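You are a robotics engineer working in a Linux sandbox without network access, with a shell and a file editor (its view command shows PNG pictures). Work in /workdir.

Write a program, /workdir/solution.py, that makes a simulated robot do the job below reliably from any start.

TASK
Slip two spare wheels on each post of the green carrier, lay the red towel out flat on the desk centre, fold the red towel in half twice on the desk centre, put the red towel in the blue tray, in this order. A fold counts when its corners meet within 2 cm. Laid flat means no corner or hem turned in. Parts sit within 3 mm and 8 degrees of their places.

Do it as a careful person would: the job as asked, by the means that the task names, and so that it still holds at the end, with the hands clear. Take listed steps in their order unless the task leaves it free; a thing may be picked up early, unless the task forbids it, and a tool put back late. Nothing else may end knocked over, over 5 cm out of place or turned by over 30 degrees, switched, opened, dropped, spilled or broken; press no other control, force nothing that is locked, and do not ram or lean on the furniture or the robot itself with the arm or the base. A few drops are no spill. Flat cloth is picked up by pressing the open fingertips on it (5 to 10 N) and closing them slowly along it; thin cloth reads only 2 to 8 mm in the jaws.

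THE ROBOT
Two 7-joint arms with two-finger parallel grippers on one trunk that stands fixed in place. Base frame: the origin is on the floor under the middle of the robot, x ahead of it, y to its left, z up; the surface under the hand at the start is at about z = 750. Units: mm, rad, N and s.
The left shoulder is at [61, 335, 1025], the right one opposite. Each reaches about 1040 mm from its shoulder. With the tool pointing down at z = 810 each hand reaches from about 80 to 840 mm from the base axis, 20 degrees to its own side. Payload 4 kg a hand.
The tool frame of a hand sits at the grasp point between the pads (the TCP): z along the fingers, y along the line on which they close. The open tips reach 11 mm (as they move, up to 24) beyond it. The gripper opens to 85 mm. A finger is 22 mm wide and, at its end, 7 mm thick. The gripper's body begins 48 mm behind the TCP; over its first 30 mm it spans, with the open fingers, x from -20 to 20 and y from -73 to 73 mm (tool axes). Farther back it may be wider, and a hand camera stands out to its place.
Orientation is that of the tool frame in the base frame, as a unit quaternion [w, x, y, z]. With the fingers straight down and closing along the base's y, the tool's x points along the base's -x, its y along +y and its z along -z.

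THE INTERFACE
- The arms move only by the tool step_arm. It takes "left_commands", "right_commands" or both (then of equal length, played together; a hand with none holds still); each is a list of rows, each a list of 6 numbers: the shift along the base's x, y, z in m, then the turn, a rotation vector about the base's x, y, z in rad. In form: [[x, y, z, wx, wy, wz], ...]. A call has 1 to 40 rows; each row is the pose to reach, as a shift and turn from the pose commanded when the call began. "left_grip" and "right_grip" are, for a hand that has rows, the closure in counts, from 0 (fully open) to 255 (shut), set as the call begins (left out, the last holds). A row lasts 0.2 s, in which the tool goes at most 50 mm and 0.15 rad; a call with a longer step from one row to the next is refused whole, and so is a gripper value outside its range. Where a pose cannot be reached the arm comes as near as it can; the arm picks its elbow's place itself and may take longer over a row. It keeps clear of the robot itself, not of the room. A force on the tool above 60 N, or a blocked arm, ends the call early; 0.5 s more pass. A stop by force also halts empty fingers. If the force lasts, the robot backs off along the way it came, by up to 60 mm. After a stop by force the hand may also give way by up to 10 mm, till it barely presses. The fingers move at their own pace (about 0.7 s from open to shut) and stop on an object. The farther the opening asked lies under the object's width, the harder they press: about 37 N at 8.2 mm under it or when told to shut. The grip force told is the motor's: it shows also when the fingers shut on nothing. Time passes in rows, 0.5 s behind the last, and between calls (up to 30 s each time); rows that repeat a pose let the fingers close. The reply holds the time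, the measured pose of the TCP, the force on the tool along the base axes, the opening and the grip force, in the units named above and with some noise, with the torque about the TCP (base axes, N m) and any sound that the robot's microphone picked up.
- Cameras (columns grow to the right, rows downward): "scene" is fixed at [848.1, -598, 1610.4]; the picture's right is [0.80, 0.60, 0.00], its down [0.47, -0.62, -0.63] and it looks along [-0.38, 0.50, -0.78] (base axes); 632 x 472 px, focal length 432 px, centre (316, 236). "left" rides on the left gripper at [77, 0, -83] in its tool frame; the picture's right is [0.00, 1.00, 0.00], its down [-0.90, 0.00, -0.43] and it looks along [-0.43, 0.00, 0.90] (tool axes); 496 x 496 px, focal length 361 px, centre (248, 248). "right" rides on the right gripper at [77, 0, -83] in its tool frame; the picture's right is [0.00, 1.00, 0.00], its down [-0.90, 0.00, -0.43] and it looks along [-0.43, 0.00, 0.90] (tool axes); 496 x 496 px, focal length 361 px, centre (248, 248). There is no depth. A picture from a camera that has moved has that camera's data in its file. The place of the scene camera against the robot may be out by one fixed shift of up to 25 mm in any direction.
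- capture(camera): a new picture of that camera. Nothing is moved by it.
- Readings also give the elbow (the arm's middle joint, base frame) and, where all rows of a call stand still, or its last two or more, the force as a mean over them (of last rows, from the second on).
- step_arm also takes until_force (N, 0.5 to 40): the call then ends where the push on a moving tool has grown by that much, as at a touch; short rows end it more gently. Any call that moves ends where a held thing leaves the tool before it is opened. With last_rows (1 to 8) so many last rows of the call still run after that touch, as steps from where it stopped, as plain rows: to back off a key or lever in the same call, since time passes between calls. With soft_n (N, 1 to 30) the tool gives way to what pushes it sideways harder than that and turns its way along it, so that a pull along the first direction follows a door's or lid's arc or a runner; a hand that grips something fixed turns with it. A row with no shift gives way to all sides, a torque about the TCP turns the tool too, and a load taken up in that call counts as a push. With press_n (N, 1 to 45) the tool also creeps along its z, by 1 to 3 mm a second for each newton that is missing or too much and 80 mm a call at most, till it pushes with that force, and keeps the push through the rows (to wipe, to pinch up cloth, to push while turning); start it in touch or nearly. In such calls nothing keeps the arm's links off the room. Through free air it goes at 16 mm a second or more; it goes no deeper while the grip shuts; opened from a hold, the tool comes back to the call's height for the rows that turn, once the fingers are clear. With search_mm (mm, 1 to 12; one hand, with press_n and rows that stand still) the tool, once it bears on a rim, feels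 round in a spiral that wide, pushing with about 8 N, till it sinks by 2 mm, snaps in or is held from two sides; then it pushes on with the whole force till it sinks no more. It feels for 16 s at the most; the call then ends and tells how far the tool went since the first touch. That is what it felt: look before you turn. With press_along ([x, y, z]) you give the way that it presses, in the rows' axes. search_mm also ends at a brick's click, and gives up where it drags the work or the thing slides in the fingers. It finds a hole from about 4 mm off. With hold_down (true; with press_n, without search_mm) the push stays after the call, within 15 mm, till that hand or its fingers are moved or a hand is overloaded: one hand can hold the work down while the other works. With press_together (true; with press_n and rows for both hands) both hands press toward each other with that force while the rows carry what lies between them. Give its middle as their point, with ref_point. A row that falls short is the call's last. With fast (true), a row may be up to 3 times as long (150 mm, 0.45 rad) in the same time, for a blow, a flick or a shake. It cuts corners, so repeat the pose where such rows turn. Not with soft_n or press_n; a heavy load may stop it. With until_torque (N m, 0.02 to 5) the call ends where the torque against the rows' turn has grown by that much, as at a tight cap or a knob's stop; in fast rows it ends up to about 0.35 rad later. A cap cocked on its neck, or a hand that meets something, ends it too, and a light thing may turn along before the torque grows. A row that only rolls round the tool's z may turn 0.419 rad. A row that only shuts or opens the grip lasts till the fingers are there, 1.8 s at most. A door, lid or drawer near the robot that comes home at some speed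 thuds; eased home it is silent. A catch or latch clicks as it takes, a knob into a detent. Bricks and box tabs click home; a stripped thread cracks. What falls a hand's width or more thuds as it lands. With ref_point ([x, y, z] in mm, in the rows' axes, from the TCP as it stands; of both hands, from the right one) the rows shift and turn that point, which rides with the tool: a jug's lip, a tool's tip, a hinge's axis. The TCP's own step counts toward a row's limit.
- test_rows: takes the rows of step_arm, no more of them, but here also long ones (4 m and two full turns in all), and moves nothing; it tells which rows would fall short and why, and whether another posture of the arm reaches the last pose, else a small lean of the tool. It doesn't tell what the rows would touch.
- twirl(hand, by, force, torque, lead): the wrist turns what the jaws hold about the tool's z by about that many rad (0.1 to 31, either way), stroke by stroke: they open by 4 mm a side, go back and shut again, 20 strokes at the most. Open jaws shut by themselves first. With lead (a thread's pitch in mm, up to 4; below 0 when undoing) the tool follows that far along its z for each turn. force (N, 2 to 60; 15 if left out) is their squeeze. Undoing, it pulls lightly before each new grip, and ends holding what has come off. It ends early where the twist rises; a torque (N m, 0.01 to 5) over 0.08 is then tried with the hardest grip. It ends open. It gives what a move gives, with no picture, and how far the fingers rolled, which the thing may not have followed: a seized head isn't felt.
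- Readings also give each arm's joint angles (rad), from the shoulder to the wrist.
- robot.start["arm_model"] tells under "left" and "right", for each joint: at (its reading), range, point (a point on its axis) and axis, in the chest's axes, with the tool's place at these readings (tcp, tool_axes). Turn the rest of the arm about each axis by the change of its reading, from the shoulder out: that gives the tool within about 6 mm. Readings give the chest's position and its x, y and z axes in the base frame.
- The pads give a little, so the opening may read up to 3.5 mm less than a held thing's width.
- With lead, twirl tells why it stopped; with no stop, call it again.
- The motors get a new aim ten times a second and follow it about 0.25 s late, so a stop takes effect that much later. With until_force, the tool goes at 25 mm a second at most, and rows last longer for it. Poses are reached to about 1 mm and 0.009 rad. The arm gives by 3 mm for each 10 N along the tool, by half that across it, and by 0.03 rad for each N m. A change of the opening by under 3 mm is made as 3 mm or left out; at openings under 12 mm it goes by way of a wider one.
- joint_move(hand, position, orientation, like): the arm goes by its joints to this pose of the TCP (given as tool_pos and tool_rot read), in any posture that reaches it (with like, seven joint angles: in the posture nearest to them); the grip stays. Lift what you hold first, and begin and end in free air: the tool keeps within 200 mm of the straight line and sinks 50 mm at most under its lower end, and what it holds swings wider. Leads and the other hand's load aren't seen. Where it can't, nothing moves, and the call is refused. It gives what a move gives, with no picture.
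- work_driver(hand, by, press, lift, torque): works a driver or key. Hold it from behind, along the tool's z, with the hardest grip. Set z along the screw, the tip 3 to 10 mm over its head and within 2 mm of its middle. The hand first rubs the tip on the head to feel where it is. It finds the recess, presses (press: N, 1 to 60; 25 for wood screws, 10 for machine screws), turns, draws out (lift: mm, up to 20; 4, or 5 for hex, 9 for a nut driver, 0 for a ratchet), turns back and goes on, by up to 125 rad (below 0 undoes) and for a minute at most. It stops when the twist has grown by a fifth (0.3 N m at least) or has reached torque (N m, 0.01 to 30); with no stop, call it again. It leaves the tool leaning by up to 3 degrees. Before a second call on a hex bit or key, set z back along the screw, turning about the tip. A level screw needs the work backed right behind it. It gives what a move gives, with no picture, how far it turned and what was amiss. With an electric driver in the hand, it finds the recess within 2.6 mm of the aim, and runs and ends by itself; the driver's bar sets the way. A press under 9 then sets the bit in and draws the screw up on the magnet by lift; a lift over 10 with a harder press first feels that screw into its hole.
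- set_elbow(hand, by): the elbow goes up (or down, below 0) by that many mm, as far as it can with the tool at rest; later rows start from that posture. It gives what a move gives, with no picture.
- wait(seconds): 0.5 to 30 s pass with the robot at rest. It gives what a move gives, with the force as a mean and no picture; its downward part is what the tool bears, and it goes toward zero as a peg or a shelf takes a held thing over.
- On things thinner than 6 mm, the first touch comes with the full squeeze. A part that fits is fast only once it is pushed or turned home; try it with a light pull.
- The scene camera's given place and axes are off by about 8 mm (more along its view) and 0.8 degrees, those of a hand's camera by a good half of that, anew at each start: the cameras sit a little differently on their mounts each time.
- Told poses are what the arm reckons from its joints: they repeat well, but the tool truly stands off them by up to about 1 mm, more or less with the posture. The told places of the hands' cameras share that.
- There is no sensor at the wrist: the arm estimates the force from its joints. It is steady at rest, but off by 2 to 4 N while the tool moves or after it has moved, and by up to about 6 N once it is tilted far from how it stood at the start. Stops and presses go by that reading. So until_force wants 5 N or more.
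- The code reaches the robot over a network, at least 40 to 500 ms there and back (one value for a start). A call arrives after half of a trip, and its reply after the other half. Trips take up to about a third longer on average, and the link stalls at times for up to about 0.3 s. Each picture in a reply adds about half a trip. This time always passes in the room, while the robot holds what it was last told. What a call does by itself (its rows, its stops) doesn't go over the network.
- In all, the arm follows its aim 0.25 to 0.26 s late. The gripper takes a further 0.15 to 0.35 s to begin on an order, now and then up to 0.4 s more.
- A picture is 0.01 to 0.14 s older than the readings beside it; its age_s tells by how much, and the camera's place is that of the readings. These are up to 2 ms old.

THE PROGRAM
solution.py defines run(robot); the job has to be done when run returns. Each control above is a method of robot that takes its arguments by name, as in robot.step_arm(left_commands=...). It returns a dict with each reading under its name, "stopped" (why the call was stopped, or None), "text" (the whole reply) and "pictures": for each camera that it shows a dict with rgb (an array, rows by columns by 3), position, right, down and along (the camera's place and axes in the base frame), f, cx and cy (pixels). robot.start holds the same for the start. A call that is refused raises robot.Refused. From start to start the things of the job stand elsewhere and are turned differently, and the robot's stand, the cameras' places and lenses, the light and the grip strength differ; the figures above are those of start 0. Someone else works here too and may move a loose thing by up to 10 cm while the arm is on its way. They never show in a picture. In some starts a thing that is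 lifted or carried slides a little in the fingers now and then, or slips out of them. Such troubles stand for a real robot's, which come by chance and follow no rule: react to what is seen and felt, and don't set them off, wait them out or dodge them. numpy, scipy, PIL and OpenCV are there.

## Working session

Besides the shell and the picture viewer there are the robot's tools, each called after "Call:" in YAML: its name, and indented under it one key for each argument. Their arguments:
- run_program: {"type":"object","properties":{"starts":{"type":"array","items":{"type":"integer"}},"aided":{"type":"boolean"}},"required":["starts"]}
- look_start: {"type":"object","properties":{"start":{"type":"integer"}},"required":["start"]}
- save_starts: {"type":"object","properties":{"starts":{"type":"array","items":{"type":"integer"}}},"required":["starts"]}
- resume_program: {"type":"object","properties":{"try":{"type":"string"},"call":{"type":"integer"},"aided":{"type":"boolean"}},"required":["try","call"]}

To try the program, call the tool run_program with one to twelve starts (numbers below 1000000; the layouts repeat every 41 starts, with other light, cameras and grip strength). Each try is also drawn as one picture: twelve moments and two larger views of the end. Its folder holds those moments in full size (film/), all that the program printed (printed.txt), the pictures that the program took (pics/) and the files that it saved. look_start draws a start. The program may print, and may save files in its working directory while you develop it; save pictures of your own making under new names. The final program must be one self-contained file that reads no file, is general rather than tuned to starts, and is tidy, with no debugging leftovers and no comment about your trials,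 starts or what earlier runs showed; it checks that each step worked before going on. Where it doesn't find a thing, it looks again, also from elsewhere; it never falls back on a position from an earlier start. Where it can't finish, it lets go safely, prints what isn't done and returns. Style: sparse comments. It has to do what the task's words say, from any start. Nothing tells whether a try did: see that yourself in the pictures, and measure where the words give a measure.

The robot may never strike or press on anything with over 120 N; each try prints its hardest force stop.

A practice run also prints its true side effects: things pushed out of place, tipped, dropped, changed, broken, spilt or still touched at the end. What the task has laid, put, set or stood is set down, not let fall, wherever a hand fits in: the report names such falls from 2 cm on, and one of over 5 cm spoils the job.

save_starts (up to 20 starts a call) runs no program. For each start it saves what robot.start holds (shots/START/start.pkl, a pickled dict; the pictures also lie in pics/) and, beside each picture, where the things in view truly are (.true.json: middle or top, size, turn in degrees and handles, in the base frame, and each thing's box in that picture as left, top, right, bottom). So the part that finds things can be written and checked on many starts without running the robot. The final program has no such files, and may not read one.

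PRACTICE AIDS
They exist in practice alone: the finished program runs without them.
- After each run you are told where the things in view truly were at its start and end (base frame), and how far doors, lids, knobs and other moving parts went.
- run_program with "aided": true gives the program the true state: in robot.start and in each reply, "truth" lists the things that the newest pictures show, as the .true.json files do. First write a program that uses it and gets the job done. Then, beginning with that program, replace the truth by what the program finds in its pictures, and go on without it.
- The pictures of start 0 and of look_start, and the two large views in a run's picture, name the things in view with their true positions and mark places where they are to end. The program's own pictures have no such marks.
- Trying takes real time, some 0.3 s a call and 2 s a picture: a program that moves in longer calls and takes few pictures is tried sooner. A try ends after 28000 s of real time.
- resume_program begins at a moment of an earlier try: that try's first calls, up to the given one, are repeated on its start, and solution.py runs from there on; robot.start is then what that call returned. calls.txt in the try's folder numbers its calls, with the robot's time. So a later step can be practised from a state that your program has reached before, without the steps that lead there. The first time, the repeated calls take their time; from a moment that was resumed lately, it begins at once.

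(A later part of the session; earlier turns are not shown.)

```bash
cd /workdir; cat src/30_cloth.py src/40_rig.py
```

```text
# ---------------------------------------------------------------- desk, tray and towel in pictures

HEM, SIDE = 280., 390.
TRAY = np.array([260., 200.])
Tip = namedtuple('Tip', 'index point inward score')
Shape = namedtuple('Shape', 'height sides slack notch area')
FLAT = Shape(3, (HEM, HEM, SIDE, SIDE), 16, 7, 103700)
HALVED = Shape(10, (188, 191, 280, 284), 13, 14, 51000)
QUARTERED = Shape(18, (132, 144, 193, 198), 12, 12, 25000)
STOWED = Shape(22, (130, 140, 193, 198), 18, 16, 24000)


def disc(radius):
    return cv2.getStructuringElement(cv2.MORPH_ELLIPSE, (2 * int(radius) + 1,) * 2)


def largest_patch(mask):
    outlines = cv2.findContours(mask.astype(np.uint8), cv2.RETR_EXTERNAL, cv2.CHAIN_APPROX_NONE)[0]
    return max(outlines, key=cv2.contourArea)[:, 0] if outlines else np.zeros((0, 2), np.int32)


def fit_line(points):
    line = cv2.fitLine(np.asarray(points, np.float32), cv2.DIST_HUBER, 0, .01, .01).ravel().astype(float)
    return line[2:], line[:2]


def meet(first, second):
    (p, a), (q, b) = first, second
    return p + a * cross2(q - p, b) / (cross2(a, b) or 1e-9)


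def step_edges(view):
    """Places at desk level where the picture turns sharply brighter, and in which direction."""
    grey = cv2.GaussianBlur(np.uint8(100 * np.log(view.rgb.min(2) / 25. + 1)), (0, 0), 1)
    rows, columns = np.nonzero((cv2.Canny(grey, 25, 50, L2gradient=True) > 0) & (cv2.erode(view.clear, disc(4)) > 0))
    pixels, slope = np.stack([columns, rows], 1), np.stack(np.gradient(grey.astype(float))[::-1], -1)[rows, columns]
    places = view.on_level(pixels, DESK)[:, :2]
    return places, left_of(unit(view.on_level(pixels + left_of(unit(slope)), DESK)[:, :2] - places))


def front_edge(views, things):
    """A point on the line before these things on which two views agree, and the direction away from the robot; or None."""
    edges, best = [step_edges(view) for view in views], (80, None, None)
    for away in toward(np.arange(-50, 50, .4) + heading(things[0])) if len(views) > 1 else ():
        facing = [places[brighter @ away > .94] for places, brighter in edges]
        depths = np.arange(-340, -40, 2.) + min(things @ away)
        votes = np.sort([np.convolve(np.histogram(p @ away, depths)[0], np.ones(3), 'same') for p in facing], 0)[-2]
        if votes.max() > best[0]:
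            points = np.concatenate(facing)
            best = votes.max(), points[abs(points @ away - depths[votes.argmax()] - 1) < 6], away
    if best[1] is None:
        return None
    point, along = fit_line(best[1])
    return point, left_of(along) * np.sign(left_of(along) @ best[2])


def spot_tray(view):
    """The tray's middle and long direction, or None unless its four sides are in view."""
    red, green, blue = cv2.split(cv2.GaussianBlur(view.rgb.astype(np.float32), (0, 0), 1))
    mask = cv2.morphologyEx((blue - red > .12 * blue + 4).astype(np.uint8), cv2.MORPH_OPEN, disc(1))
    patches = [view.on_level(outline[:, 0], DESK + 28)[:, :2].astype(np.float32)
               for outline in cv2.findContours(mask, cv2.RETR_EXTERNAL, cv2.CHAIN_APPROX_NONE)[0]
               if len(outline) > 100 and view.inside(outline[:, 0]).all()]
    for points in patches + [np.concatenate(pair) for pair in itertools.combinations(patches, 2)]:
        middle, (a, b), angle = cv2.minAreaRect(points)
        if np.all(abs([max(a, b), min(a, b)] - TRAY - 5) < 15):
            return np.array(middle), toward(angle + 90 * (a < b))
    return None


def redness(view):
    red, green, blue = cv2.split(cv2.GaussianBlur(view.rgb.astype(np.float32), (0, 0), .6))
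    return (red - green) / (red + 12) - .8 * np.maximum(green - blue, 0) / (red + 12)


class Towel:
    """The towel's outline on the desk, counter-clockwise in steps of 2 mm, and its stripes."""

    def __init__(self, view, middle, level=DESK + 3):
        self.plan = plan = Plan(middle, 420, 1.)
        red = plan.warp(view, redness(view), level) > .27
        red = cv2.morphologyEx(red.astype(np.uint8), cv2.MORPH_OPEN, disc(2))
        outline = largest_patch(cv2.morphologyEx(red, cv2.MORPH_CLOSE, disc(17)))
        self.mask = cv2.fillPoly(np.zeros_like(red), [outline], 1) if len(outline) else 0 * red
        self.area = float(self.mask.sum())
        self.found = self.area > 6000
        if not self.found:
            return
        self.light = plan.warp(view, view.rgb[..., 0], level).astype(np.float32)
        green = plan.warp(view, view.rgb[..., 1], level)
        stripes = (self.mask > red) & (green > 1.5 * np.median(green[red > 0]))
        self.stripes = cv2.morphologyEx(stripes.astype(np.uint8), cv2.MORPH_OPEN, disc(3))
        self.whole = not (cv2.dilate(self.mask, disc(4)) > plan.warp(view, view.clear, level)).any()
        self.middle = plan.places(np.argwhere(self.mask).mean(0)[::-1])
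        points = ndimage.gaussian_filter1d(plan.places(outline), 1.5, axis=0, mode='wrap')
        if cross2(points, np.roll(points, -1, 0)).sum() < 0:
            points = points[::-1]
        run = np.append(0, np.cumsum(norm(np.diff(points, axis=0))))
        self.outline = np.stack([np.interp(np.arange(0, run[-1], 2), run, p) for p in points.T], 1)
        self.to_stripe = cv2.distanceTransform(1 - self.stripes, cv2.DIST_L2, 3)

    def value(self, image, places):
        return sample(image, self.plan.cells(places))

    def bend(self, span):
        """By how many degrees the outline turns left within span mm of each of its points."""
        back, ahead = self.outline - np.roll(self.outline, span // 2, 0), np.roll(self.outline, -span // 2, 0) - self.outline
        return np.degrees(np.arctan2(cross2(back, ahead), (back * ahead).sum(1)))

    def tips(self):
        """The outline's points that may be corners, each with a score of about 1 for a true one."""
        sharp, mid, wide = self.bend(8), self.bend(20), self.bend(44)
        peaks = np.flatnonzero((mid == ndimage.maximum_filter1d(mid, 21, mode='wrap')) & (mid > 22))
        shade = np.hypot(*np.gradient(cv2.GaussianBlur(np.log(self.light + 10), (0, 0), 1.5)))
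        tips = []
        for i in peaks:
            point, edges = self.outline[i], unit(self.outline.take([i - 12, i + 12], 0, mode='wrap') - self.outline[i])
            inward = unit(left_of(edges[1] - edges[0]))
            patch = point + (np.arange(14, 46, 4)[:, None, None] * toward(heading(inward) + np.arange(-24, 25, 8))).reshape(-1, 2)
            pointed = np.clip((sharp.take(range(i - 2, i + 3), mode='wrap').max() - 25) / 35, 0, 1)
            square = 2 * np.exp(-((mid[i] - 85) / 30) ** 2) + np.exp(-((wide[i] - 88) / 30) ** 2)
            plain = np.clip((self.value(self.to_stripe, point[None])[0] - 20) / 40, 0, 1)
            smooth = np.clip(1.5 - self.value(shade, patch).mean() / .015, 0, 1)
            tips.append(Tip(i, point, inward, (pointed + square + plain + smooth) / 6))
        return tips

    def hem_score(self, a, b):
        """How much the outline from tip a to tip b looks like a short hem."""
        way = self.outline.take(range(a.index, b.index + len(self.outline) * (b.index < a.index)), 0, mode='wrap')
        length, gap = 2 * len(way), self.value(self.to_stripe, way)
        return (np.interp(length, [100, 200, 255, 295, 340, 420], [0, .6, 1, 1, .4, 0])
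                * np.interp(np.percentile(gap, 5), [3, 15, 50], [.15, .6, 1]))

    def quad(self):
        """The four corners, counter-clockwise, of the straight sides that fit the outline best."""
        corners = cv2.boxPoints(cv2.minAreaRect(self.outline.astype(np.float32))).astype(float)
        if cross2(corners[1] - corners[0], corners[2] - corners[1]) < 0:
            corners = corners[::-1]
        for _ in range(2):
            sides = np.roll(corners, -1, 0) - corners
            nearest = abs(cross2(unit(sides), self.outline[:, None] - corners)).argmin(1)
            if np.bincount(nearest, minlength=4).min() < 10:
                break
            lines = [fit_line(self.outline[nearest == k]) for k in range(4)]
            corners = np.array([meet(lines[k - 1], lines[k]) for k in range(4)])
        return corners

    def corner_near(self, guess, ahead, back):
        """Where the edges that run from about guess in these two directions meet."""
        lines = []
        for along in (ahead, back):
            offset = self.outline - guess
            on = (abs(offset @ along - 34) < 26) & (abs(cross2(along, offset)) < 16)
            if on.sum() < 8:
                return guess
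            point, direction = fit_line(self.outline[on])
            lines.append((point, direction if abs(direction @ along) > .95 else along))
        return meet(*lines)

    def corners(self):
        quad = self.quad()
        return np.array([self.corner_near(quad[k], unit(quad[(k + 1) % 4] - quad[k]), unit(quad[k - 1] - quad[k])) for k in range(4)])

    def has(self, shape):
        """Whether the outline is a full rectangle of this shape."""
        corners = self.corners()
        sides = np.sort(norm(np.roll(corners, -1, 0) - corners))
        notch = max(norm(self.outline - corner).min() for corner in corners)
        LOG('shape', shape.height, sides, notch, self.area)
        return abs(sides - shape.sides).max() <= shape.slack and notch <= shape.notch and self.area >= shape.area


# ---------------------------------------------------------------- arms

FAR, NEAR = 695., 300.
OUTWARD = {'left': 1, 'right': -1}
HAND_BALLS = np.array([[0, 0, 12, 13], [0, 20, 12, 13], [0, -20, 12, 13], [0, 30, -15, 18], [0, -30, -15, 18], [0, 38, -45, 25], [0, -38, -45, 25],
                       [0, 0, -80, 44], [80, 0, -92, 28], [0, 0, -130, 44], [50, 22, -172, 25], [50, -22, -172, 25], [0, 0, -180, 46],
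                       [0, 0, -235, 46], [0, 0, -300, 56]], float)


def pointing(side, tilt=0.):
    """Fingers down, the camera toward the heading side, the fingers tilted toward it."""
    return Rot.from_euler('ZYX', [side, -tilt, 180], degrees=True)


def bearing(hand, point):
    return heading(np.asarray(point)[:2] - SHOULDER[hand][:2])


def wrist(place, turn):
    return place - 310 * turn.apply(UP)


def stretch(hand, place, turn):
    return norm(wrist(place, turn) - SHOULDER[hand])


def balls(place, turn):
    """The middles of the balls that stand for a hand."""
    return place[..., None, :] + HAND_BALLS[:, :3] @ np.swapaxes(turn.as_matrix(), -1, -2)


def gap(first, second):
    """The room between two hands, given as balls."""
    return (norm(first[..., None, :] - second[..., None, :, :]) - HAND_BALLS[:, 3:] - HAND_BALLS[:, 3]).min((-1, -2))


def reaching(hand, tips, turn):
    """The pose with the shut fingertips at a point, leaned as little as the arm's reach allows."""
    leans = np.array(sorted(range(-30, 73, 2), key=abs))
    turns = Rot.from_rotvec(np.radians(leans)[:, None] * at(toward(bearing(hand, tips) - 90), 0)) * turn
    places = tips - turns.apply(24 * UP)
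    reach = stretch(hand, places, turns)
    best = np.maximum(np.maximum(reach - FAR + 12, NEAR + 12 - reach), 0).argmin()
    return places[best], turns[best]


def lean_and_side(hand, place, turn):
    """A turn as lean and camera heading, counted so that the camera never swings past the shoulder."""
    lean = swing(-UP, turn.apply(UP))
    side, away = heading((lean.inv() * turn).apply([1, 0, 0])), bearing(hand, wrist(place, turn))
    return np.append(lean.as_rotvec(), np.radians(away + (side - away + 180) % 360 - 180))


def turn_of(lean_and_side):
    return Rot.from_rotvec(lean_and_side[:3]) * pointing(np.degrees(lean_and_side[3]))


def viewpoint(hand, target, distance, side, tilt=25., above=0.):
    """The pose within reach, with about this tilt, that shows the target so many degrees above the picture's middle."""
    poses, sight = [], Rot.from_euler('y', above, degrees=True).apply(LENS_ALONG)
    for t in range(-15, 81 - int(above), 2):
        turn = pointing(side, t)
        place = target - turn.apply(LENS_AT + distance * sight)
        place = place + turn.apply(sight) * max(0, DESK + 125 - place[2]) / turn.apply(sight)[2]
        reach = stretch(hand, place, turn)
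        poses.append((abs(t - tilt) + 5 * max(reach - FAR, NEAR + 20 - reach, 0), place, turn))
    return min(poses, key=lambda p: p[0])[1:]


class Rig:
    """The robot, with moves to absolute poses and corrected cameras."""

    def __init__(self, robot):
        self.robot, self.state = robot, dict(robot.start)
        self.errors = {camera: np.zeros(6) for camera in (*HANDS, 'scene')}

    def call(self, name, **arguments):
        reply = getattr(self.robot, name)(**arguments)
        self.state.update(reply)
        LOG('  stop', self.state['clock'], reply['stopped'][:110]) if reply.get('stopped') else None
        LOG('  SHORT', self.state['clock'], [l[:200] for l in reply['text'].split('\n') if 'reach' in l]) if 'reach' in reply['text'] else None
        return reply

    def place(self, hand):
        return np.array(self.state[hand + '_tool_pos'], float)

    def turn(self, hand):
        return Rot.from_quat(np.roll(self.state[hand + '_tool_rot'], -1))

    def pose(self, hand):
        return self.place(hand), self.turn(hand)

    def opening(self, hand):
        return float(self.state[hand + '_width'])

    def rows(self, ways, pace, hold):
        rows, last = {hand: [] for hand in ways}, {hand: self.pose(hand) for hand in ways}
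        for goals in zip(*ways.values()):
            legs, n = {}, 1
            for hand, (place, turn) in zip(ways, goals):
                a, b = lean_and_side(hand, *last[hand]), lean_and_side(hand, place, turn)
                if abs(b[3] - a[3]) > 5.7:
                    b[3] -= np.sign(b[3] - a[3]) * 2 * np.pi
                legs[hand] = np.append(last[hand][0], a), np.append(place, b)
                n = max(n, norm(place - last[hand][0]) / pace, (norm(b[:3] - a[:3]) + abs(b[3] - a[3])) / .135)
                last[hand] = place, turn
            for hand, (a, b) in legs.items():
                for x in np.linspace(a, b, int(np.ceil(n)) + 1)[1:]:
                    rows[hand].append((x[:3], turn_of(x[3:])))
        return {hand: way + way[-1:] * hold for hand, way in rows.items()}

    def follow(self, ways, pace=40., hold=0, grip=None, **options):
        """Lead each hand through its list of poses. Returns why the move was stopped, or None."""
        rows, start = self.rows(ways, pace, hold), {hand: self.pose(hand) for hand in ways}
        while any(rows.values()):
            steps = {hand: np.array([[*(p - start[hand][0]) / 1000, *(r * start[hand][1].inv()).as_rotvec()]
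                                     for p, r in way[:40]]) for hand, way in rows.items()}
            n = min(np.append(norm(s[:, 3:]) > 2.9, True).argmax() for s in steps.values())
            orders = {hand + '_commands': s[:n].tolist() for hand, s in steps.items()}
            for hand in ways:
                opening = grip.get(hand) if isinstance(grip, dict) else grip
                if opening is not None:
                    orders[hand + '_grip'] = int(np.interp(opening, [0, 45.6, 85.2], [228, 120, 0])) if opening else 255
            stopped = self.call('step_arm', **orders, **options).get('stopped')
            if stopped:
                return stopped
            start, rows = {hand: way[n - 1] for hand, way in rows.items()}, {hand: way[n:] for hand, way in rows.items()}
        return None

    def move(self, goals, **options):
        return self.follow({hand: [pose] for hand, pose in goals.items()}, **options)

    def room(self, ways):
        """The least room between the hands while they follow these ways."""
        rows = self.rows({hand: ways.get(hand, [self.pose(hand)] * len(next(iter(ways.values())))) for hand in HANDS}, 25., 0)
        return min(gap(balls(*a), balls(*b)) for a, b in zip(*rows.values()))

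    def travel(self, goals, **options):
        """Move both hands through free air, together or in the order that keeps them apart."""
        orders = [{hand: [goals[hand]] for hand in HANDS}]
        orders += [{first: [goals[first]] * 2, second: [self.pose(second), goals[second]]} for first, second in (HANDS, HANDS[::-1])]
        return self.follow(max(orders, key=lambda ways: round(min(self.room(ways), 40) / 4)), **options)

    def shift(self, shifts, **options):
        return self.move({hand: (self.place(hand) + by, self.turn(hand)) for hand, by in shifts.items()}, **options)

    def stay(self, hands, **options):
        return self.shift({hand: 0 for hand in hands}, **options)

    def settle(self, goals, within=.8, **options):
        """Move, and correct till the hands are there."""
        for _ in range(4):
            stopped = self.move(goals, hold=1, **options)
            if stopped or all(norm(self.place(h) - p) < within and (self.turn(h) * r.inv()).magnitude() < .02 for h, (p, r) in goals.items()):
                return stopped
        return None

    def repose(self, hand, place, turn):
        """Go to a pose with the elbow up and the wrist in the middle of its range."""
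        base = np.radians(bearing(hand, wrist(place, turn))) * (1 if hand == 'right' else -1)
        try:
            self.call('joint_move', hand=hand, position=place.tolist(), orientation=np.roll(turn.as_quat(), 1).tolist(),
                      like=[float(base), .6, 0., 1.4, 0., 1.2, 0.])
        except self.robot.Refused:
            self.move({hand: (place, turn)})

    def unwind(self):
        """Give the plain posture back to an arm whose joints have drifted toward their ends."""
        for hand in HANDS:
            LOG('joints', hand, np.array(self.state[hand + '_joint angles']))
            if np.any(np.abs(self.state[hand + '_joint angles'])[:5:2] > [1.9, 1.3, 2.2]):
                self.repose(hand, *self.pose(hand))
                LOG('joints anew', hand, np.array(self.state[hand + '_joint angles']))

    def look(self, camera):
        """A picture, taken with the camera at rest."""
        for _ in range(5):
            before = self.pose(camera) if camera in HANDS else None
            picture = self.call('capture', camera=camera)['pictures'][camera]
            if before is None or (norm(self.place(camera) - before[0]) < .45 and (self.turn(camera) * before[1].inv()).magnitude() < .004):
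                break
        view = View(picture, self.errors[camera])
        if camera in HANDS:
            view.hide_fingers(*self.pose(camera), self.opening(camera))
        LOG('  look', camera, self.state['clock'], [(t['own_corners'], t['lies_open'], t['top_z']) for t in self.state.get('truth', []) if t['name'] == 'red towel'])
        return view

    def look_from(self, hand, pose, **options):
        self.move({hand: pose}, hold=2, **options)
        return self.look(hand)

    def calibrate(self, hand, middle):
        away, views = bearing(hand, middle), []
        for distance, side, tilt, aside in ((380, 0, 25, 0), (300, -65, 25, -40), (260, 0, 25, -90), (260, 0, 5, 0),
                                            (260, 0, 45, 0), (260, 0, 25, 90), (300, 65, 25, 40)):
            pose = viewpoint(hand, middle + at(aside * toward(away + 90), 0), distance, away + side, tilt)
            if stretch(hand, *pose) < FAR + 15:
                views.append(self.look_from(hand, pose))
        error = mount_error(views, middle) if len(views) > 2 else None
        if error is not None:
            self.errors[hand] = error
        LOG('calibrated', hand, len(views), self.errors[hand][:3], np.degrees(self.errors[hand][3:]))


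def parking(hand):
    return np.array([430., 480. * OUTWARD[hand], 1080.]), pointing(20 * OUTWARD[hand], 10)
```

```bash
cd /workdir; cat src/20_parts.py src/50_wheels.py
```

```text
# ---------------------------------------------------------------- wheels and carrier

RIM, TYRE, WHEEL_HIGH = 15.9, 25., 24.
PLATE = np.array([143.5, 59.5, 4.5])
POST_OUT, POST_HIGH, POST, BALL = 40., 57., 4.15, 52.8
LIP = 1.
GLOW = .5


def find_edges(image, pixels, outward, span):
    """Where the image falls most steeply along each outward line, with the levels on both sides."""
    steps = np.arange(-span - 2, span + 2.01, .5)
    profile = sample(image, pixels[:, None] + steps[:, None] * outward[:, None])
    fall = -ndimage.gaussian_filter1d(profile, 1.5, axis=1, order=1, mode='nearest')
    k, n = fall[:, 4:-4].argmax(1) + 4, np.arange(len(pixels))
    a, b, c = fall[n, k - 1], fall[n, k], fall[n, k + 1]
    shift = steps[k] + .25 * np.clip((a - c) / np.minimum(a - 2 * b + c, -1e-9), -1, 1)
    return pixels + shift[:, None] * outward, profile[n, k - 4], profile[n, k + 4]


class Wheel:
    """The middle of a wheel's upper face and its axis."""

    def __init__(self, top, axis=UP):
        self.top, self.axis = np.array(top, float), unit(axis)

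    @property
    def middle(self):
        return self.top - self.axis * WHEEL_HIGH / 2

    @property
    def tilt(self):
        return between(self.axis, UP)

    def circle(self, radius, n=72):
        angle = np.linspace(0, 2 * np.pi, n, endpoint=False)
        return self.top + swing(UP, self.axis).apply(radius * np.stack([np.cos(angle), np.sin(angle), 0 * angle], 1))

    def rim_pixels(self, view, span):
        guess = view.project(self.circle(RIM))
        outward = unit(guess - view.project(self.top))
        found, bright, dark = find_edges(view.rgb[..., 1], guess, outward, max(2., view.size_of(span, self.top)))
        good = view.inside(found) & (bright > 1.6 * dark + 8)
        return found[good] if good.mean() > .5 else found[:0]

    def rim_misses(self, view, pixels):
        rays = view.rays(pixels)
        hits = view.place + rays * ((self.top - view.place) @ self.axis / (rays @ self.axis))[:, None]
        return (norm(hits - self.top) - RIM) * view.size_of(1, self.top) - GLOW

    def has_bore(self, view):
        level = [sample(view.rgb[..., 1], view.project(self.circle(radius))) for radius in (1.5, 11.)]
        return np.percentile(level[0], 25) < .75 * np.median(level[1])

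    def moved(self, x):
        return Wheel(self.top + x[:3], self.axis + at(x[3:], 0) / 30)

    def refined(self, views, spans=(4., 2., 1.)):
        """The wheel near this one that the views show, or None."""
        wheel = self
        for span in spans:
            edges = [(v, e) for v in views for e in [wheel.rim_pixels(v, span)] if len(e)]
            if not edges:
                return None
            fit = least_squares(lambda x: np.concatenate([wheel.moved(x).rim_misses(v, e) for v, e in edges] + [x / 20]),
                                np.zeros(5), loss='soft_l1', f_scale=.3)
            wheel = wheel.moved(fit.x)
        return wheel if (abs(fit.fun) < .8).sum() > 40 * len(edges) else None


def spot_wheels(view, level=DESK + 30):
    """Rough places of the white discs with a black ring round them."""
    white = cv2.GaussianBlur(view.rgb[..., 1], (0, 0), .8)
    found = []
    for threshold in (110, 80, 140, 60, 45, 33):
        for outline in cv2.findContours((white > threshold).astype(np.uint8), cv2.RETR_LIST, cv2.CHAIN_APPROX_NONE)[0]:
            if not 20 < len(outline) < 700:
                continue
            pixel, sizes, _ = cv2.fitEllipse(outline)
            if not np.isfinite(sizes).all() or not .93 < cv2.contourArea(outline) / (np.pi / 4 * np.prod(sizes) + 1e-6) < 1.05:
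                continue
            wheel = Wheel(view.on_level(pixel, level))
            if not .72 < max(sizes) / view.size_of(2 * RIM, wheel.top) < 1.4 or any(norm(w.top - wheel.top) < 15 for w in found):
                continue
            outline = outline[:, 0] - np.array(pixel)
            rim = np.median([sample(view.rgb[..., c], pixel + .7 * outline) for c in range(3)], 1)
            tyre = np.percentile(sample(white, pixel + 1.25 * outline), 85)
            if rim[1] > 1.8 * tyre + 8 and rim.min() > .55 * rim.max():
                found.append(wheel)
    return found


def greenness(view):
    """Green over red and blue: as a share of the brightness, and plainly."""
    red, green, blue = cv2.split(cv2.GaussianBlur(view.rgb.astype(np.float32), (0, 0), .6))
    return (green - np.maximum(red, blue)) / (green + 15), green - red


class Carrier:
    """The middle of the plate's upper face, its turn, and the wheels on each post."""

    def __init__(self, top, turn, load=(0, 0)):
        self.top, self.turn, self.load = np.array(top, float), turn, tuple(load)
        self.along, self.across, self.axis = turn.as_matrix().T

    def on_post(self, post, height):
        return self.top + self.along * POST_OUT * (2 * post - 1) + self.axis * height

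    def upper_wheel(self, post):
        return Wheel(self.on_post(post, self.load[post] * WHEEL_HIGH + LIP), self.axis)

    def corners(self):
        return self.top + self.turn.apply(np.array(list(itertools.product((-.5, .5), (-.5, .5), (0, -1)))) * PLATE)

    def moved(self, x):
        return Carrier(self.top + x[:3], Rot.from_rotvec(x[3:] / 50) * self.turn, self.load)

    def plate_pixels(self, view, green, span):
        corners = view.project(self.corners())
        ring = cv2.convexHull(corners.astype(np.float32), returnPoints=False)[:, 0]
        edges = []
        for i, j in zip(ring, np.roll(ring, -1)):
            if i // 2 != j // 2:
                guess = corners[i] + np.linspace(.05, .95, 24)[:, None] * (corners[j] - corners[i])
                outward = np.tile(-left_of(unit(corners[j] - corners[i])), (len(guess), 1))
                found = find_edges(green[1], guess, outward, max(2., view.size_of(span, self.top)))[0]
                good = view.inside(found) & (sample(green[0], found - 3 * outward) > .08) & (sample(green[0], found + 3 * outward) < .03)
                for post in np.flatnonzero(self.load):
                    wheel = self.upper_wheel(post)
                    for rim in (wheel.top, wheel.middle, self.on_post(post, 0)):
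                        good &= norm(found - view.project(rim)) > view.size_of(TYRE + 2, rim)
                edges += [(i, j, *p) for p in found[good]]
        return np.array(edges).reshape(-1, 4)

    def plate_misses(self, view, edges):
        corners = view.project(self.corners())
        a, b = corners[edges[:, 0].astype(int)], corners[edges[:, 1].astype(int)]
        return cross2(unit(b - a), edges[:, 2:] - a)

    def tip_circle(self, view, post):
        ball = self.on_post(post, BALL)
        middle = view.project(ball)
        return middle, view.size_of(POST, ball), toward(heading(middle - view.project(self.on_post(post, 0))) + np.linspace(-105, 105, 21))

    def tip_pixels(self, view, green, post, span):
        middle, radius, outward = self.tip_circle(view, post)
        found = find_edges(-green[1], middle + radius * outward, outward, max(1.5, radius * min(span, 2) / POST))[0]
        return found[view.inside(found) & (sample(green[0], found + 3 * outward) > .08)]

    def tip_misses(self, view, post, pixels):
        middle, radius, _ = self.tip_circle(view, post)
        return norm(pixels - middle) - radius

    def tip_contrast(self, view, green, post):
        middle, radius, outward = self.tip_circle(view, post)
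        return (sample(green[0], middle + 1.35 * radius * outward) - sample(green[0], middle + .65 * radius * outward)).mean()

    def leaned(self, views, greens):
        """This carrier with the lean that puts the tips of its bare posts where the views show them."""
        leans = [Carrier(self.top, Rot.from_rotvec([a, b, 0]) * swing(self.axis, UP) * self.turn, self.load)
                 for a in np.arange(-.16, .17, .02) for b in np.arange(-.16, .17, .02)]
        return max(leans, key=lambda c: sum(c.tip_contrast(v, g, p) for v, g in zip(views, greens) for p in (0, 1) if not c.load[p]))

    def evidence(self, views, greens, span, posts):
        """Functions that tell, in pixels, how far a carrier is from the edges seen near this one's."""
        terms = []
        for view, green in zip(views, greens):
            terms.append(partial(Carrier.plate_misses, view=view, edges=self.plate_pixels(view, green, span)))
            for post in posts:
                if self.load[post]:
                    terms.append(partial(Carrier.wheel_misses, view=view, post=post, pixels=self.upper_wheel(post).rim_pixels(view, span)))
                else:
                    terms.append(partial(Carrier.tip_misses, view=view, post=post, pixels=self.tip_pixels(view, green, post, span)))
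        return terms

    def wheel_misses(self, view, post, pixels):
        return .6 * self.upper_wheel(post).rim_misses(view, pixels)

    def refined(self, views):
        """The carrier near this one that the views show, or None."""
        carrier, greens = self, [greenness(v) for v in views]
        for span, posts in ((9., ()), (4., ()), (5., (0, 1)), (2.5, (0, 1)), (1.2, (0, 1))):
            if span == 5. and not all(self.load):
                carrier = carrier.leaned(views, greens)
            terms, stiff = carrier.evidence(views, greens, span, posts), np.array([0, 0, 1, 5, 5, 0]) * (not posts) + .1
            fit = least_squares(lambda x: np.concatenate([t(carrier.moved(x)) for t in terms] + [x * stiff]),
                                np.zeros(6), loss='soft_l1', f_scale=span / 3)
            carrier = carrier.moved(fit.x)
        hits = np.array([(abs(t(carrier)) < 1.2).sum() for t in terms]).reshape(-1, 3).sum(0)
        return carrier if hits[0] > 20 and hits[1:].min() > 10 and abs(carrier.top[2] - DESK - 12) < 9 else None

    def counted(self, view):
        """This carrier with as many wheels on each post as the view shows."""
        spotted, load = spot_wheels(view, DESK + 50), []
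        for post in (0, 1):
            guesses = [w for w in spotted if norm((w.top - self.on_post(post, 36))[:2]) < 20]
            guesses += [Wheel(self.on_post(post, n * WHEEL_HIGH + LIP), self.axis) for n in (1, 2)]
            wheel = next((w for guess in guesses for w in [guess.refined([view])] if w), None)
            load.append(int(np.clip(round((wheel.top - self.top) @ self.axis / WHEEL_HIGH), 1, 2)) if wheel else 0)
        return Carrier(self.top, self.turn, load)

    def stands(self, view):
        """False if the view shows that the plate is no longer here."""
        edges = self.plate_pixels(view, greenness(view), 5.)
        misses = abs(self.plate_misses(view, edges)) / view.size_of(1, self.top)
        LOG('stands', len(misses), np.percentile(misses, [50, 75]) if len(misses) else None)
        return len(misses) > 8 and np.percentile(misses, 75) < 2


def spot_carrier(view, like=None):
    """Rough place of the green plate, which wheels may partly hide."""
    mask = cv2.morphologyEx((greenness(view)[0] > .08).astype(np.uint8), cv2.MORPH_OPEN, np.ones((2, 2)))
    patches = [view.on_level(outline[:, 0], DESK + 11)[:, :2].astype(np.float32)
               for outline in cv2.findContours(mask, cv2.RETR_EXTERNAL, cv2.CHAIN_APPROX_NONE)[0] if len(outline) > 20]
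    groups = [np.concatenate([p for p in patches if norm(p.mean(0) - q.mean(0)) < 140]) for q in patches]
    best = 30, None
    for points in patches + groups:
        middle, (a, b), angle = cv2.minAreaRect(points)
        miss, angle = abs(max(a, b) - PLATE[0]) + abs(min(a, b) - PLATE[1]), angle + 90 * (a < b)
        if like and toward(angle) @ like.along[:2] < 0:
            angle += 180
        if miss < best[0]:
            best = miss, Carrier(at(middle, DESK + 14), Rot.from_euler('z', angle, degrees=True))
    return best[1]


# ---------------------------------------------------------------- wheels onto the posts

WHEEL_OPENING = 64.
HAND_BOXES = np.array([[[-11, 30, -22], [11, 41, 19]], [[-20, 30, -48], [20, 68, -22]], [[-38, 0, -120], [100, 73, -48]]])


class Mounting:
    hand = 'right'

    def __init__(self, rig):
        self.rig, self.carrier, self.middle = rig, None, None

    def locate(self):
        """Find the carrier, and calibrate the camera on the things round it."""
        rig = self.rig
        pictures = rig.robot.start['pictures']
        views = (View(pictures[camera]) for camera in ('right', 'scene', 'left') if camera in pictures)
        sweep = (rig.look_from(self.hand, viewpoint(self.hand, at(SHOULDER[self.hand][:2] + 520 * toward(a), DESK), 480, a))
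                 for a in (0, -35, -70, 25))
        for view in itertools.chain(views, sweep):
            self.carrier = spot_carrier(view)
            if self.carrier:
                break
        else:
            raise GiveUp('the carrier was not found')
        near = [w.top for w in spot_wheels(view) if norm(w.top - self.carrier.top) < 280]
        self.middle = at(np.mean([self.carrier.top, *near], 0), DESK + 12)
        rig.repose(self.hand, *viewpoint(self.hand, self.middle, 380, bearing(self.hand, self.middle)))
        rig.calibrate(self.hand, self.middle)

    def overviews(self):
        away = bearing(self.hand, self.middle)
        for distance, aside in ((380, 0), (480, 0), (420, 160), (420, -160)):
            target = self.middle + at(aside * toward(away + 90) + (distance - 380) * -.5 * toward(away), 0)
            yield self.rig.look_from(self.hand, viewpoint(self.hand, target, distance, away))

    def loose_wheels(self, view):
        wheels = [w.refined([view]) for w in spot_wheels(view)]
        return [w for w in wheels if w and abs(w.top[2] - DESK - 30) < 22 and w.has_bore(view)
                and all(norm((w.top - self.carrier.on_post(post, 24))[:2]) > 20 for post in (0, 1))]

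    def see_carrier(self):
        """Measure the carrier and count its wheels from above, wherever it stands now."""
        known = self.carrier
        for distance, aside in ((250, 0), (250, 25), (400, 0), (250, 0), (260, -25), (480, 0), (250, 0), (230, 15)):
            target = known.top + aside * known.across
            view = self.rig.look_from(self.hand, viewpoint(self.hand, target, distance, bearing(self.hand, target), 8, 17))
            spotted = spot_carrier(view, known)
            guesses = [known, spotted] if spotted else [known]
            if spotted and norm(spotted.top - known.top) > 12:
                guesses.reverse()
            found = next((c for guess in guesses for c in [guess.counted(view).refined([view])] if c), None)
            LOG('carrier', found and (found.load, found.top, found.axis, heading(found.along)), spotted and spotted.top)
            if found and distance < 300 and norm(found.top - target) < 40:
                self.carrier = found
                return
            known = found or spotted or known
        raise GiveUp('the carrier could not be seen clearly')

    def lean(self):
        """How far the fingers must tilt for the hand to reach both posts."""
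        def reach(tilt):
            return max(stretch(self.hand, top, swing(UP, self.carrier.axis) * pointing(bearing(self.hand, top), tilt))
                       for top in (self.carrier.on_post(post, 100) for post in (0, 1)))
        return next((tilt for tilt in range(0, 30, 3) if reach(tilt) < FAR - 15), 30)

    def grasp(self, wheel, others):
        """The pose for taking a wheel that leaves most room beside the fingers, and that room."""
        carrier, lean, away = self.carrier, self.lean(), bearing(self.hand, wheel.top)
        things = [w.circle(TYRE) for w in others] + [carrier.on_post(p, h)[None] for p in (0, 1) for h in range(0, 61, 6)]
        things += [carrier.upper_wheel(p).circle(TYRE) - d * UP for p in np.flatnonzero(carrier.load) for d in (0, 12, 24)]
        things += [np.linspace(a, b, 20) for a, b in itertools.combinations(carrier.corners()[::2], 2)]
        things, options = np.concatenate(things), []
        for side in range(-90, 91, 10):
            turn = swing(UP, wheel.axis) * pointing(away + side, lean)
            place = wheel.top - wheel.axis * (10 - 8 * np.sin(np.radians(lean))) - turn.apply(12 * UP)
            local = turn.inv().apply(things - place)
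            local[:, 1] = abs(local[:, 1])
            room = norm(np.maximum(np.maximum(HAND_BOXES[:, :1] - local, local - HAND_BOXES[:, 1:]), 0)).min()
            reach = stretch(self.hand, place, turn)
            options.append((min(room, 9) - abs(side) / 60 - max(reach - FAR, NEAR - reach, 0) / 5, place, turn))
        return max(options, key=lambda o: o[0])

    def pick(self):
        """Take a loose wheel. Returns it in the tool's frame, or None."""
        rig, hand = self.rig, self.hand
        wheels = next((found for view in self.overviews() for found in [self.loose_wheels(view)] if found), None)
        if not wheels:
            raise GiveUp('no loose wheel was found')
        wheel = max(wheels, key=lambda w: self.grasp(w, [o for o in wheels if o is not w])[0] - norm(w.top - self.carrier.top) / 100)
        others = [Wheel(at(w.top, DESK + 31), w.axis) for w in wheels if w is not wheel]
        first = rig.look_from(hand, viewpoint(hand, wheel.top, 210, bearing(hand, wheel.top)), grip=WHEEL_OPENING)
        wheel = next((w for w in self.loose_wheels(first) if norm((w.top - wheel.top)[:2]) < 15), None)
        if not wheel:
            return None
        _, place, turn = self.grasp(wheel, others)
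        rig.settle({hand: (place + 62 * wheel.axis, turn)})
        second = rig.look(hand)
        seen = wheel.refined([second])
        if not seen or norm(seen.top - wheel.top) > 7:
            return None
        wheel = seen.refined([first, second]) or seen
        _, place, turn = self.grasp(wheel, others)
        rig.settle({hand: (place + 30 * wheel.axis, turn)}, pace=20)
        seen = wheel.refined([rig.look(hand)])
        LOG('wheel', wheel.top, wheel.tilt, seen and (seen.top - wheel.top), 'lean', self.lean())
        if seen and norm(seen.top - wheel.top) < 4 and not rig.move({hand: (place, turn)}, pace=5, until_force=12):
            rig.stay([hand], grip=0)
            LOG('grip', rig.opening(hand))
            if 44 < rig.opening(hand) < 53:
                held = Wheel(rig.turn(hand).inv().apply(wheel.top - rig.place(hand)), rig.turn(hand).inv().apply(wheel.axis))
                rig.shift({hand: 15 * wheel.axis}, pace=8)
                rig.shift({hand: 85 * UP}, pace=25)
                return held
            rig.stay([hand], grip=WHEEL_OPENING)
        rig.shift({hand: 70 * wheel.axis}, pace=20)
        return None

    def in_hand(self, held, view):
        """How the wheel sits in the fingers now, or None if it is gone."""
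        place, turn = self.rig.pose(self.hand)
        if self.rig.opening(self.hand) < 20:
            return None
        guess = Wheel(place + turn.apply(held.top), turn.apply(held.axis))
        for wheel in [guess] + [w for w in spot_wheels(view, guess.top[2]) if norm(w.top - guess.top) < 35]:
            seen = wheel.refined([view])
            if seen:
                return Wheel(turn.inv().apply(seen.top - place), turn.inv().apply(seen.axis))
        return None

    def over_post(self, held, height):
        """The pose that has the held wheel's upper face on the post's axis at this height."""
        top = self.carrier.on_post(np.argmin(self.carrier.load), height + LIP)
        turn = pointing(bearing(self.hand, top), self.lean())
        turn = swing(turn.apply(held.axis), self.carrier.axis) * turn
        return top - turn.apply(held.top), turn

    def line_up(self, held):
        """Bring the wheel just over the post. Returns how it is held, or None if it was lost."""
        rig, hand = self.rig, self.hand
        for _ in range(4):
            self.see_carrier()
            for gap in (25, 7, 7):
                if rig.opening(hand) < 20:
                    return None
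                rig.settle({hand: self.over_post(held, POST_HIGH + WHEEL_HIGH + gap)}, within=.5, pace=25 if gap > 10 else 8)
                view, before = rig.look(hand), held
                held = self.in_hand(held, view)
                LOG('held', gap, held and (held.top, held.axis, held.top - before.top))
                if not held:
                    return None
                if not self.carrier.stands(view):
                    LOG('carrier moved')
                    break
                if gap < 10 and norm(held.top - before.top) < 1 and between(held.axis, before.axis) < 2:
                    return held
            rig.shift({hand: 25 * UP})
        return held

    def slip_on(self, held):
        """Lower the wheel along the post and let go. Returns False if it did not find the post."""
        rig, hand, axis = self.rig, self.hand, self.carrier.axis
        seat, turn = self.over_post(held, WHEEL_HIGH * (min(self.carrier.load) + 1))
        start = rig.place(hand)
        rig.move({hand: (seat - 3 * axis, turn)}, pace=5, until_force=9)
        LOG('down', (rig.place(hand) - seat) @ axis, rig.state['right_ft_force'], rig.state['stopped'])
        if (rig.place(hand) - seat) @ axis > 3:
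            rig.stay([hand], press_n=10, search_mm=4, press_along=(-axis).tolist(), hold=3)
            LOG('search', (rig.place(hand) - seat) @ axis, rig.state['text'][-300:])
        if (start - rig.place(hand)) @ axis < 20 and rig.opening(hand) > 20:
            rig.shift({hand: 30 * axis}, pace=10)
            return False
        if (rig.place(hand) - seat) @ axis > 3:
            rig.move({hand: (rig.place(hand) - ((rig.place(hand) - seat) @ axis + 3) * axis, turn)}, pace=5, until_force=14, soft_n=5)
        rig.stay([hand], grip=WHEEL_OPENING)
        rig.shift({hand: 85 * axis}, pace=15)
        return True

    def run(self):
        self.locate()
        for _ in range(14):
            self.see_carrier()
            if self.carrier.load == (2, 2):
                return
            held = self.pick()
            for _ in range(4):
                held = held and self.line_up(held)
                if not held or self.slip_on(held):
                    break
        raise GiveUp('not all four wheels are on the posts')
```

```bash
cd /workdir; ls runs | tail -30; ls dev; cat dev/data.py dev/sum.py dev/pk.py dev/plans.py v.sh; grep -n "verdict\|SHORT\|stop" runs/045_start28/log.txt | cut -c1-250
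```

```text
041_start18
042_start1
042_start13
042_start18
042_start2
042_start3
042_start4
042_start6
042_start8
043_start0
043_start10
043_start11
043_start12
043_start14
043_start15
043_start16
043_start17
043_start7
043_start9
044_start18
045_start19
045_start20
045_start21
045_start22
045_start23
045_start24
045_start25
045_start27
045_start28
045_start29
base0.py
base1.py
crop.py
data.py
e1.py
e10.py
e11.py
e12.py
e2.py
e3.py
e4.py
e5.py
e6.py
e7.py
e8.py
e9.py
f2.py
heaps.py
load.py
m.py
mk.py
mount1.npy
mount11.npy
mount13.npy
mount14.npy
mount23.npy
mount5.npy
opt.py
p2.py
pin.py
pk.py
plans.py
r_cycle.py
r_pinch.py
r_towel.py
r_wheels.py
s1.py
sheet.py
sum.py
t_cal.py
t_car.py
t_chk.py
t_choose.py
t_edge.py
t_lane.py
t_left.py
t_st.py
t_tw.py
t_wh.py
tab.py
x1.py
x2.py
x3.py
x4.py
x5.py
import sys,re,ast,glob,numpy as np
np.set_printoptions(precision=0,suppress=True,linewidth=220)
num=lambda l:[float(x) for x in re.findall(r'-?\d+\.?\d*',l)]
def cycles(run):
    out=[]
    for d in sorted(glob.glob(f'/workdir/runs/{run}_start*')):
        cur=None; tag=''
        for l in open(d+'/log.txt'):
            if l.startswith('  look'):
                t=ast.literal_eval(l[l.index('['):])
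                if t: last=np.array(t[0][0],float)
            elif l.startswith('tray') and 'desk' in l: hd=np.radians(num(l[l.index('desk'):])[0]); A=np.array([[np.cos(hd),np.sin(hd)],[-np.sin(hd),np.cos(hd)]])
            elif l.startswith('verdict') and not re.match('verdict:? (True|False|not)',l): tag=l[8:].strip()
            elif l.startswith('pinched'): jaws=num(l)
            elif l.startswith('matched'):
                P=last[:,:2]@A.T; k=np.argsort(P[:,0]); n,f=k[:2],k[2:]; f=f[np.argsort(-P[f,1])]; n=n[np.argsort(P[n,1])]; o=np.r_[f,n]
                cur=dict(start=d.split('start')[1],miss=0); out.append(cur)
            elif re.match('first_fold|second_fold|stow',l):
                name,ok=l.split()[:2]; C=last[o]
                if ok!='True': cur['miss']+=1
                elif name not in cur:
                    c=np.reshape(num(l)[:8],(2,2,2)); a=(c[1]-c[0]).mean(0); a/=np.linalg.norm(a)
                    cur[name]=(C[:,:2]-C[0,:2])@np.array([[a[0],a[1]],[-a[1],a[0]]]).T; cur[name+'_z']=C[:,2]-750; cur[name+'_tag']=tag; cur[name+'_jaws']=jaws
    return out
mx=lambda R:np.linalg.norm(R[...,:,None,:]-R[...,None,:,:],axis=-1).max((-1,-2))
import sys,re,ast,numpy as np
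np.set_printoptions(precision=0,suppress=True,linewidth=220)
run=sys.argv[1]
num=lambda l:[float(x) for x in re.findall(r'-?\d+\.?\d*',l)]
I=lambda a:np.round(a).astype(int).tolist()
for s in sys.argv[2:]:
    last=None; rounds=0; o=None; out=[]; jaws=''; seen=[]
    for l in open(f'/workdir/runs/{run}_start{s}/log.txt'):
        l=l.rstrip()
        if l.startswith('  look'):
            t=ast.literal_eval(l[l.index('['):])
            if t: last=np.array(t[0][0],float)
        elif l.startswith('tray') and 'desk' in l: hd=np.radians(num(l[l.index('desk'):])[0]); A=np.array([[np.cos(hd),np.sin(hd)],[-np.sin(hd),np.cos(hd)]])
        elif l.startswith('choose'): rounds+=1
        elif l.startswith('matched'):
            P=last[:,:2]@A.T; k=np.argsort(P[:,0]); n,f=k[:2],k[2:]; f=f[np.argsort(-P[f,1])]; n=n[np.argsort(P[n,1])]; o=np.r_[f,n]
            out.append(f'\n  rounds {rounds}'); rounds=0
        elif l.startswith('pinched'): jaws=' '.join('%.0f'%x for x in num(l))
        elif l.startswith('fold1 seen'): seen=' seen-true '+str(I(np.reshape(num(l)[1:],(2,2))-last[o][:2,:2]))
        elif l.startswith('fold2 seen'):
            v=num(l)[1:]; T=np.reshape(v[2:],(2,3)); T=T[(T[:,:2]@A[0]).argmax()]; C=last[o]; k=np.argsort(C[:,2])[:2]; k=k[C[k,2].argmax()]
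            seen=' seen-true '+str(I(np.array(v[:2])-C[k,:2]))
        elif 'SHORT' in l: out.append('\n'+l[:150])
        elif l.startswith('verdict'): out.append('\n   '+l[:150])
        elif re.match('first_fold|second_fold|stow',l):
            C=last[o]; R=(C[:,:2]-C[0,:2])@A.T; D=np.linalg.norm(R[:,None]-R,axis=2); name,ok=l.split()[:2]; v=num(l)
            if ok!='True': out.append(f'\n   {name} {ok} jaws {jaws}')
            elif name=='first_fold':
                a=(C[0]-C[1])[:2]; a/=np.linalg.norm(a); M=np.array([[a[1],-a[0]],a]).T
                out.append(f'\n   f1 L {I((C[3]-C[0])[:2]@M)} R {I((C[2]-C[1])[:2]@M)} jaws {jaws}{seen} dims {I(v[8:12])}')
            else:
                x=f'{seen} flaps {I((C[:,:2]-T[:2])@A.T)}' if name!='stow' else f' {I(R)}'
                out.append(f'\n   {name[:4]} MAX {D.max():.0f} jaws {jaws}{x} z {I(C[:,2]-750)} dims {I(v[8:12])}')
    print('==',s,''.join(out), f'\n  rounds {rounds} unfinished' if rounds else '')
"pk.py RUN KIND starts: plan pictures taken right before log lines of KIND"
import sys,glob,cv2,numpy as np,os,re
run,kind=sys.argv[1:3]; sc=float(os.environ.get('SC',.6)); W=int(os.environ.get('W',7)); C=int(os.environ.get('C',190)); rows=[]
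for s in sys.argv[3:]:
    d=f'/workdir/runs/{run}_start{s}'; F=sorted(glob.glob(d+'/plan_*.jpg')); T=np.array([int(f[-9:-4])/10 for f in F]); t=0
    for l in open(d+'/log.txt'):
        if l.startswith('  look'): t=float(l.split()[2])
        if re.match(kind,l):
            im=cv2.imread(F[abs(T-t).argmin()])[270-C:270+C,270-C:270+C]; im=cv2.resize(im,None,fx=sc,fy=sc,interpolation=cv2.INTER_AREA)
            cv2.putText(im,f'{s}: {t}',(4,16),0,.55,(255,0,0),1); rows.append(im)
while len(rows)%W: rows.append(rows[0]*0)
cv2.imwrite('/workdir/v/a.png',np.vstack([np.hstack(rows[i:i+W]) for i in range(0,len(rows),W)]))
import sys,glob,cv2,numpy as np,os
run=sys.argv[1]; S=sys.argv[2:]
sc=float(os.environ.get('SC',.48)); W=int(os.environ.get('W',8)); rows=[]
a,b=[int(x) if x else None for x in os.environ.get('R',':').split(':')]
for s in S:
    F=sorted(glob.glob(f'/workdir/runs/{run}_start{s}/plan_*.jpg'))[a:b]
    ims=[cv2.resize(cv2.imread(f),None,fx=sc,fy=sc,interpolation=cv2.INTER_AREA) for f in F]
    for im,f in zip(ims,F): cv2.putText(im,f'{s}: {int(f[-9:-4])/10}',(4,16),0,.55,(255,0,0),1)
    rows+=ims
while len(rows)%W: rows.append(rows[0]*0)
cv2.imwrite('/workdir/v/a.png',np.vstack([np.hstack(rows[i:i+W]) for i in range(0,len(rows),W)]))
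#!/bin/bash
# v.sh RUN START BODY "a=1,b=2"
python dev/mk.py $1 $2 $3 && sed -i "s/PARAMS/dict($4)/" solution.py
19:verdict 62
45:  stop 123.0 stopped in row 7 (left hand): the force on the tool changed by as much as was asked; the commanded pose now li
60:  stop 162.0 stopped in row 12 (right hand): the force on the tool changed by as much as was asked; the commanded pose now 
114:verdict False
115:verdict 56
125:  stop 296.1 stopped in row 6 (left hand): the force on the tool changed by as much as was asked; the commanded pose now li
129:  stop 307.3 stopped in row 15 (left hand): the held thing left the tool; the commanded pose is now the measured one
142:  stop 351.0 stopped in row 12 (right hand): the force on the tool changed by as much as was asked; the commanded pose now 
156:  stop 392.5 stopped in row 12 (left hand): the force on the tool changed by as much as was asked; the commanded pose now l
212:  stop 514.2 stopped in row 4 (left hand): the force on the tool changed by as much as was asked; the commanded pose now li
220:verdict True
```

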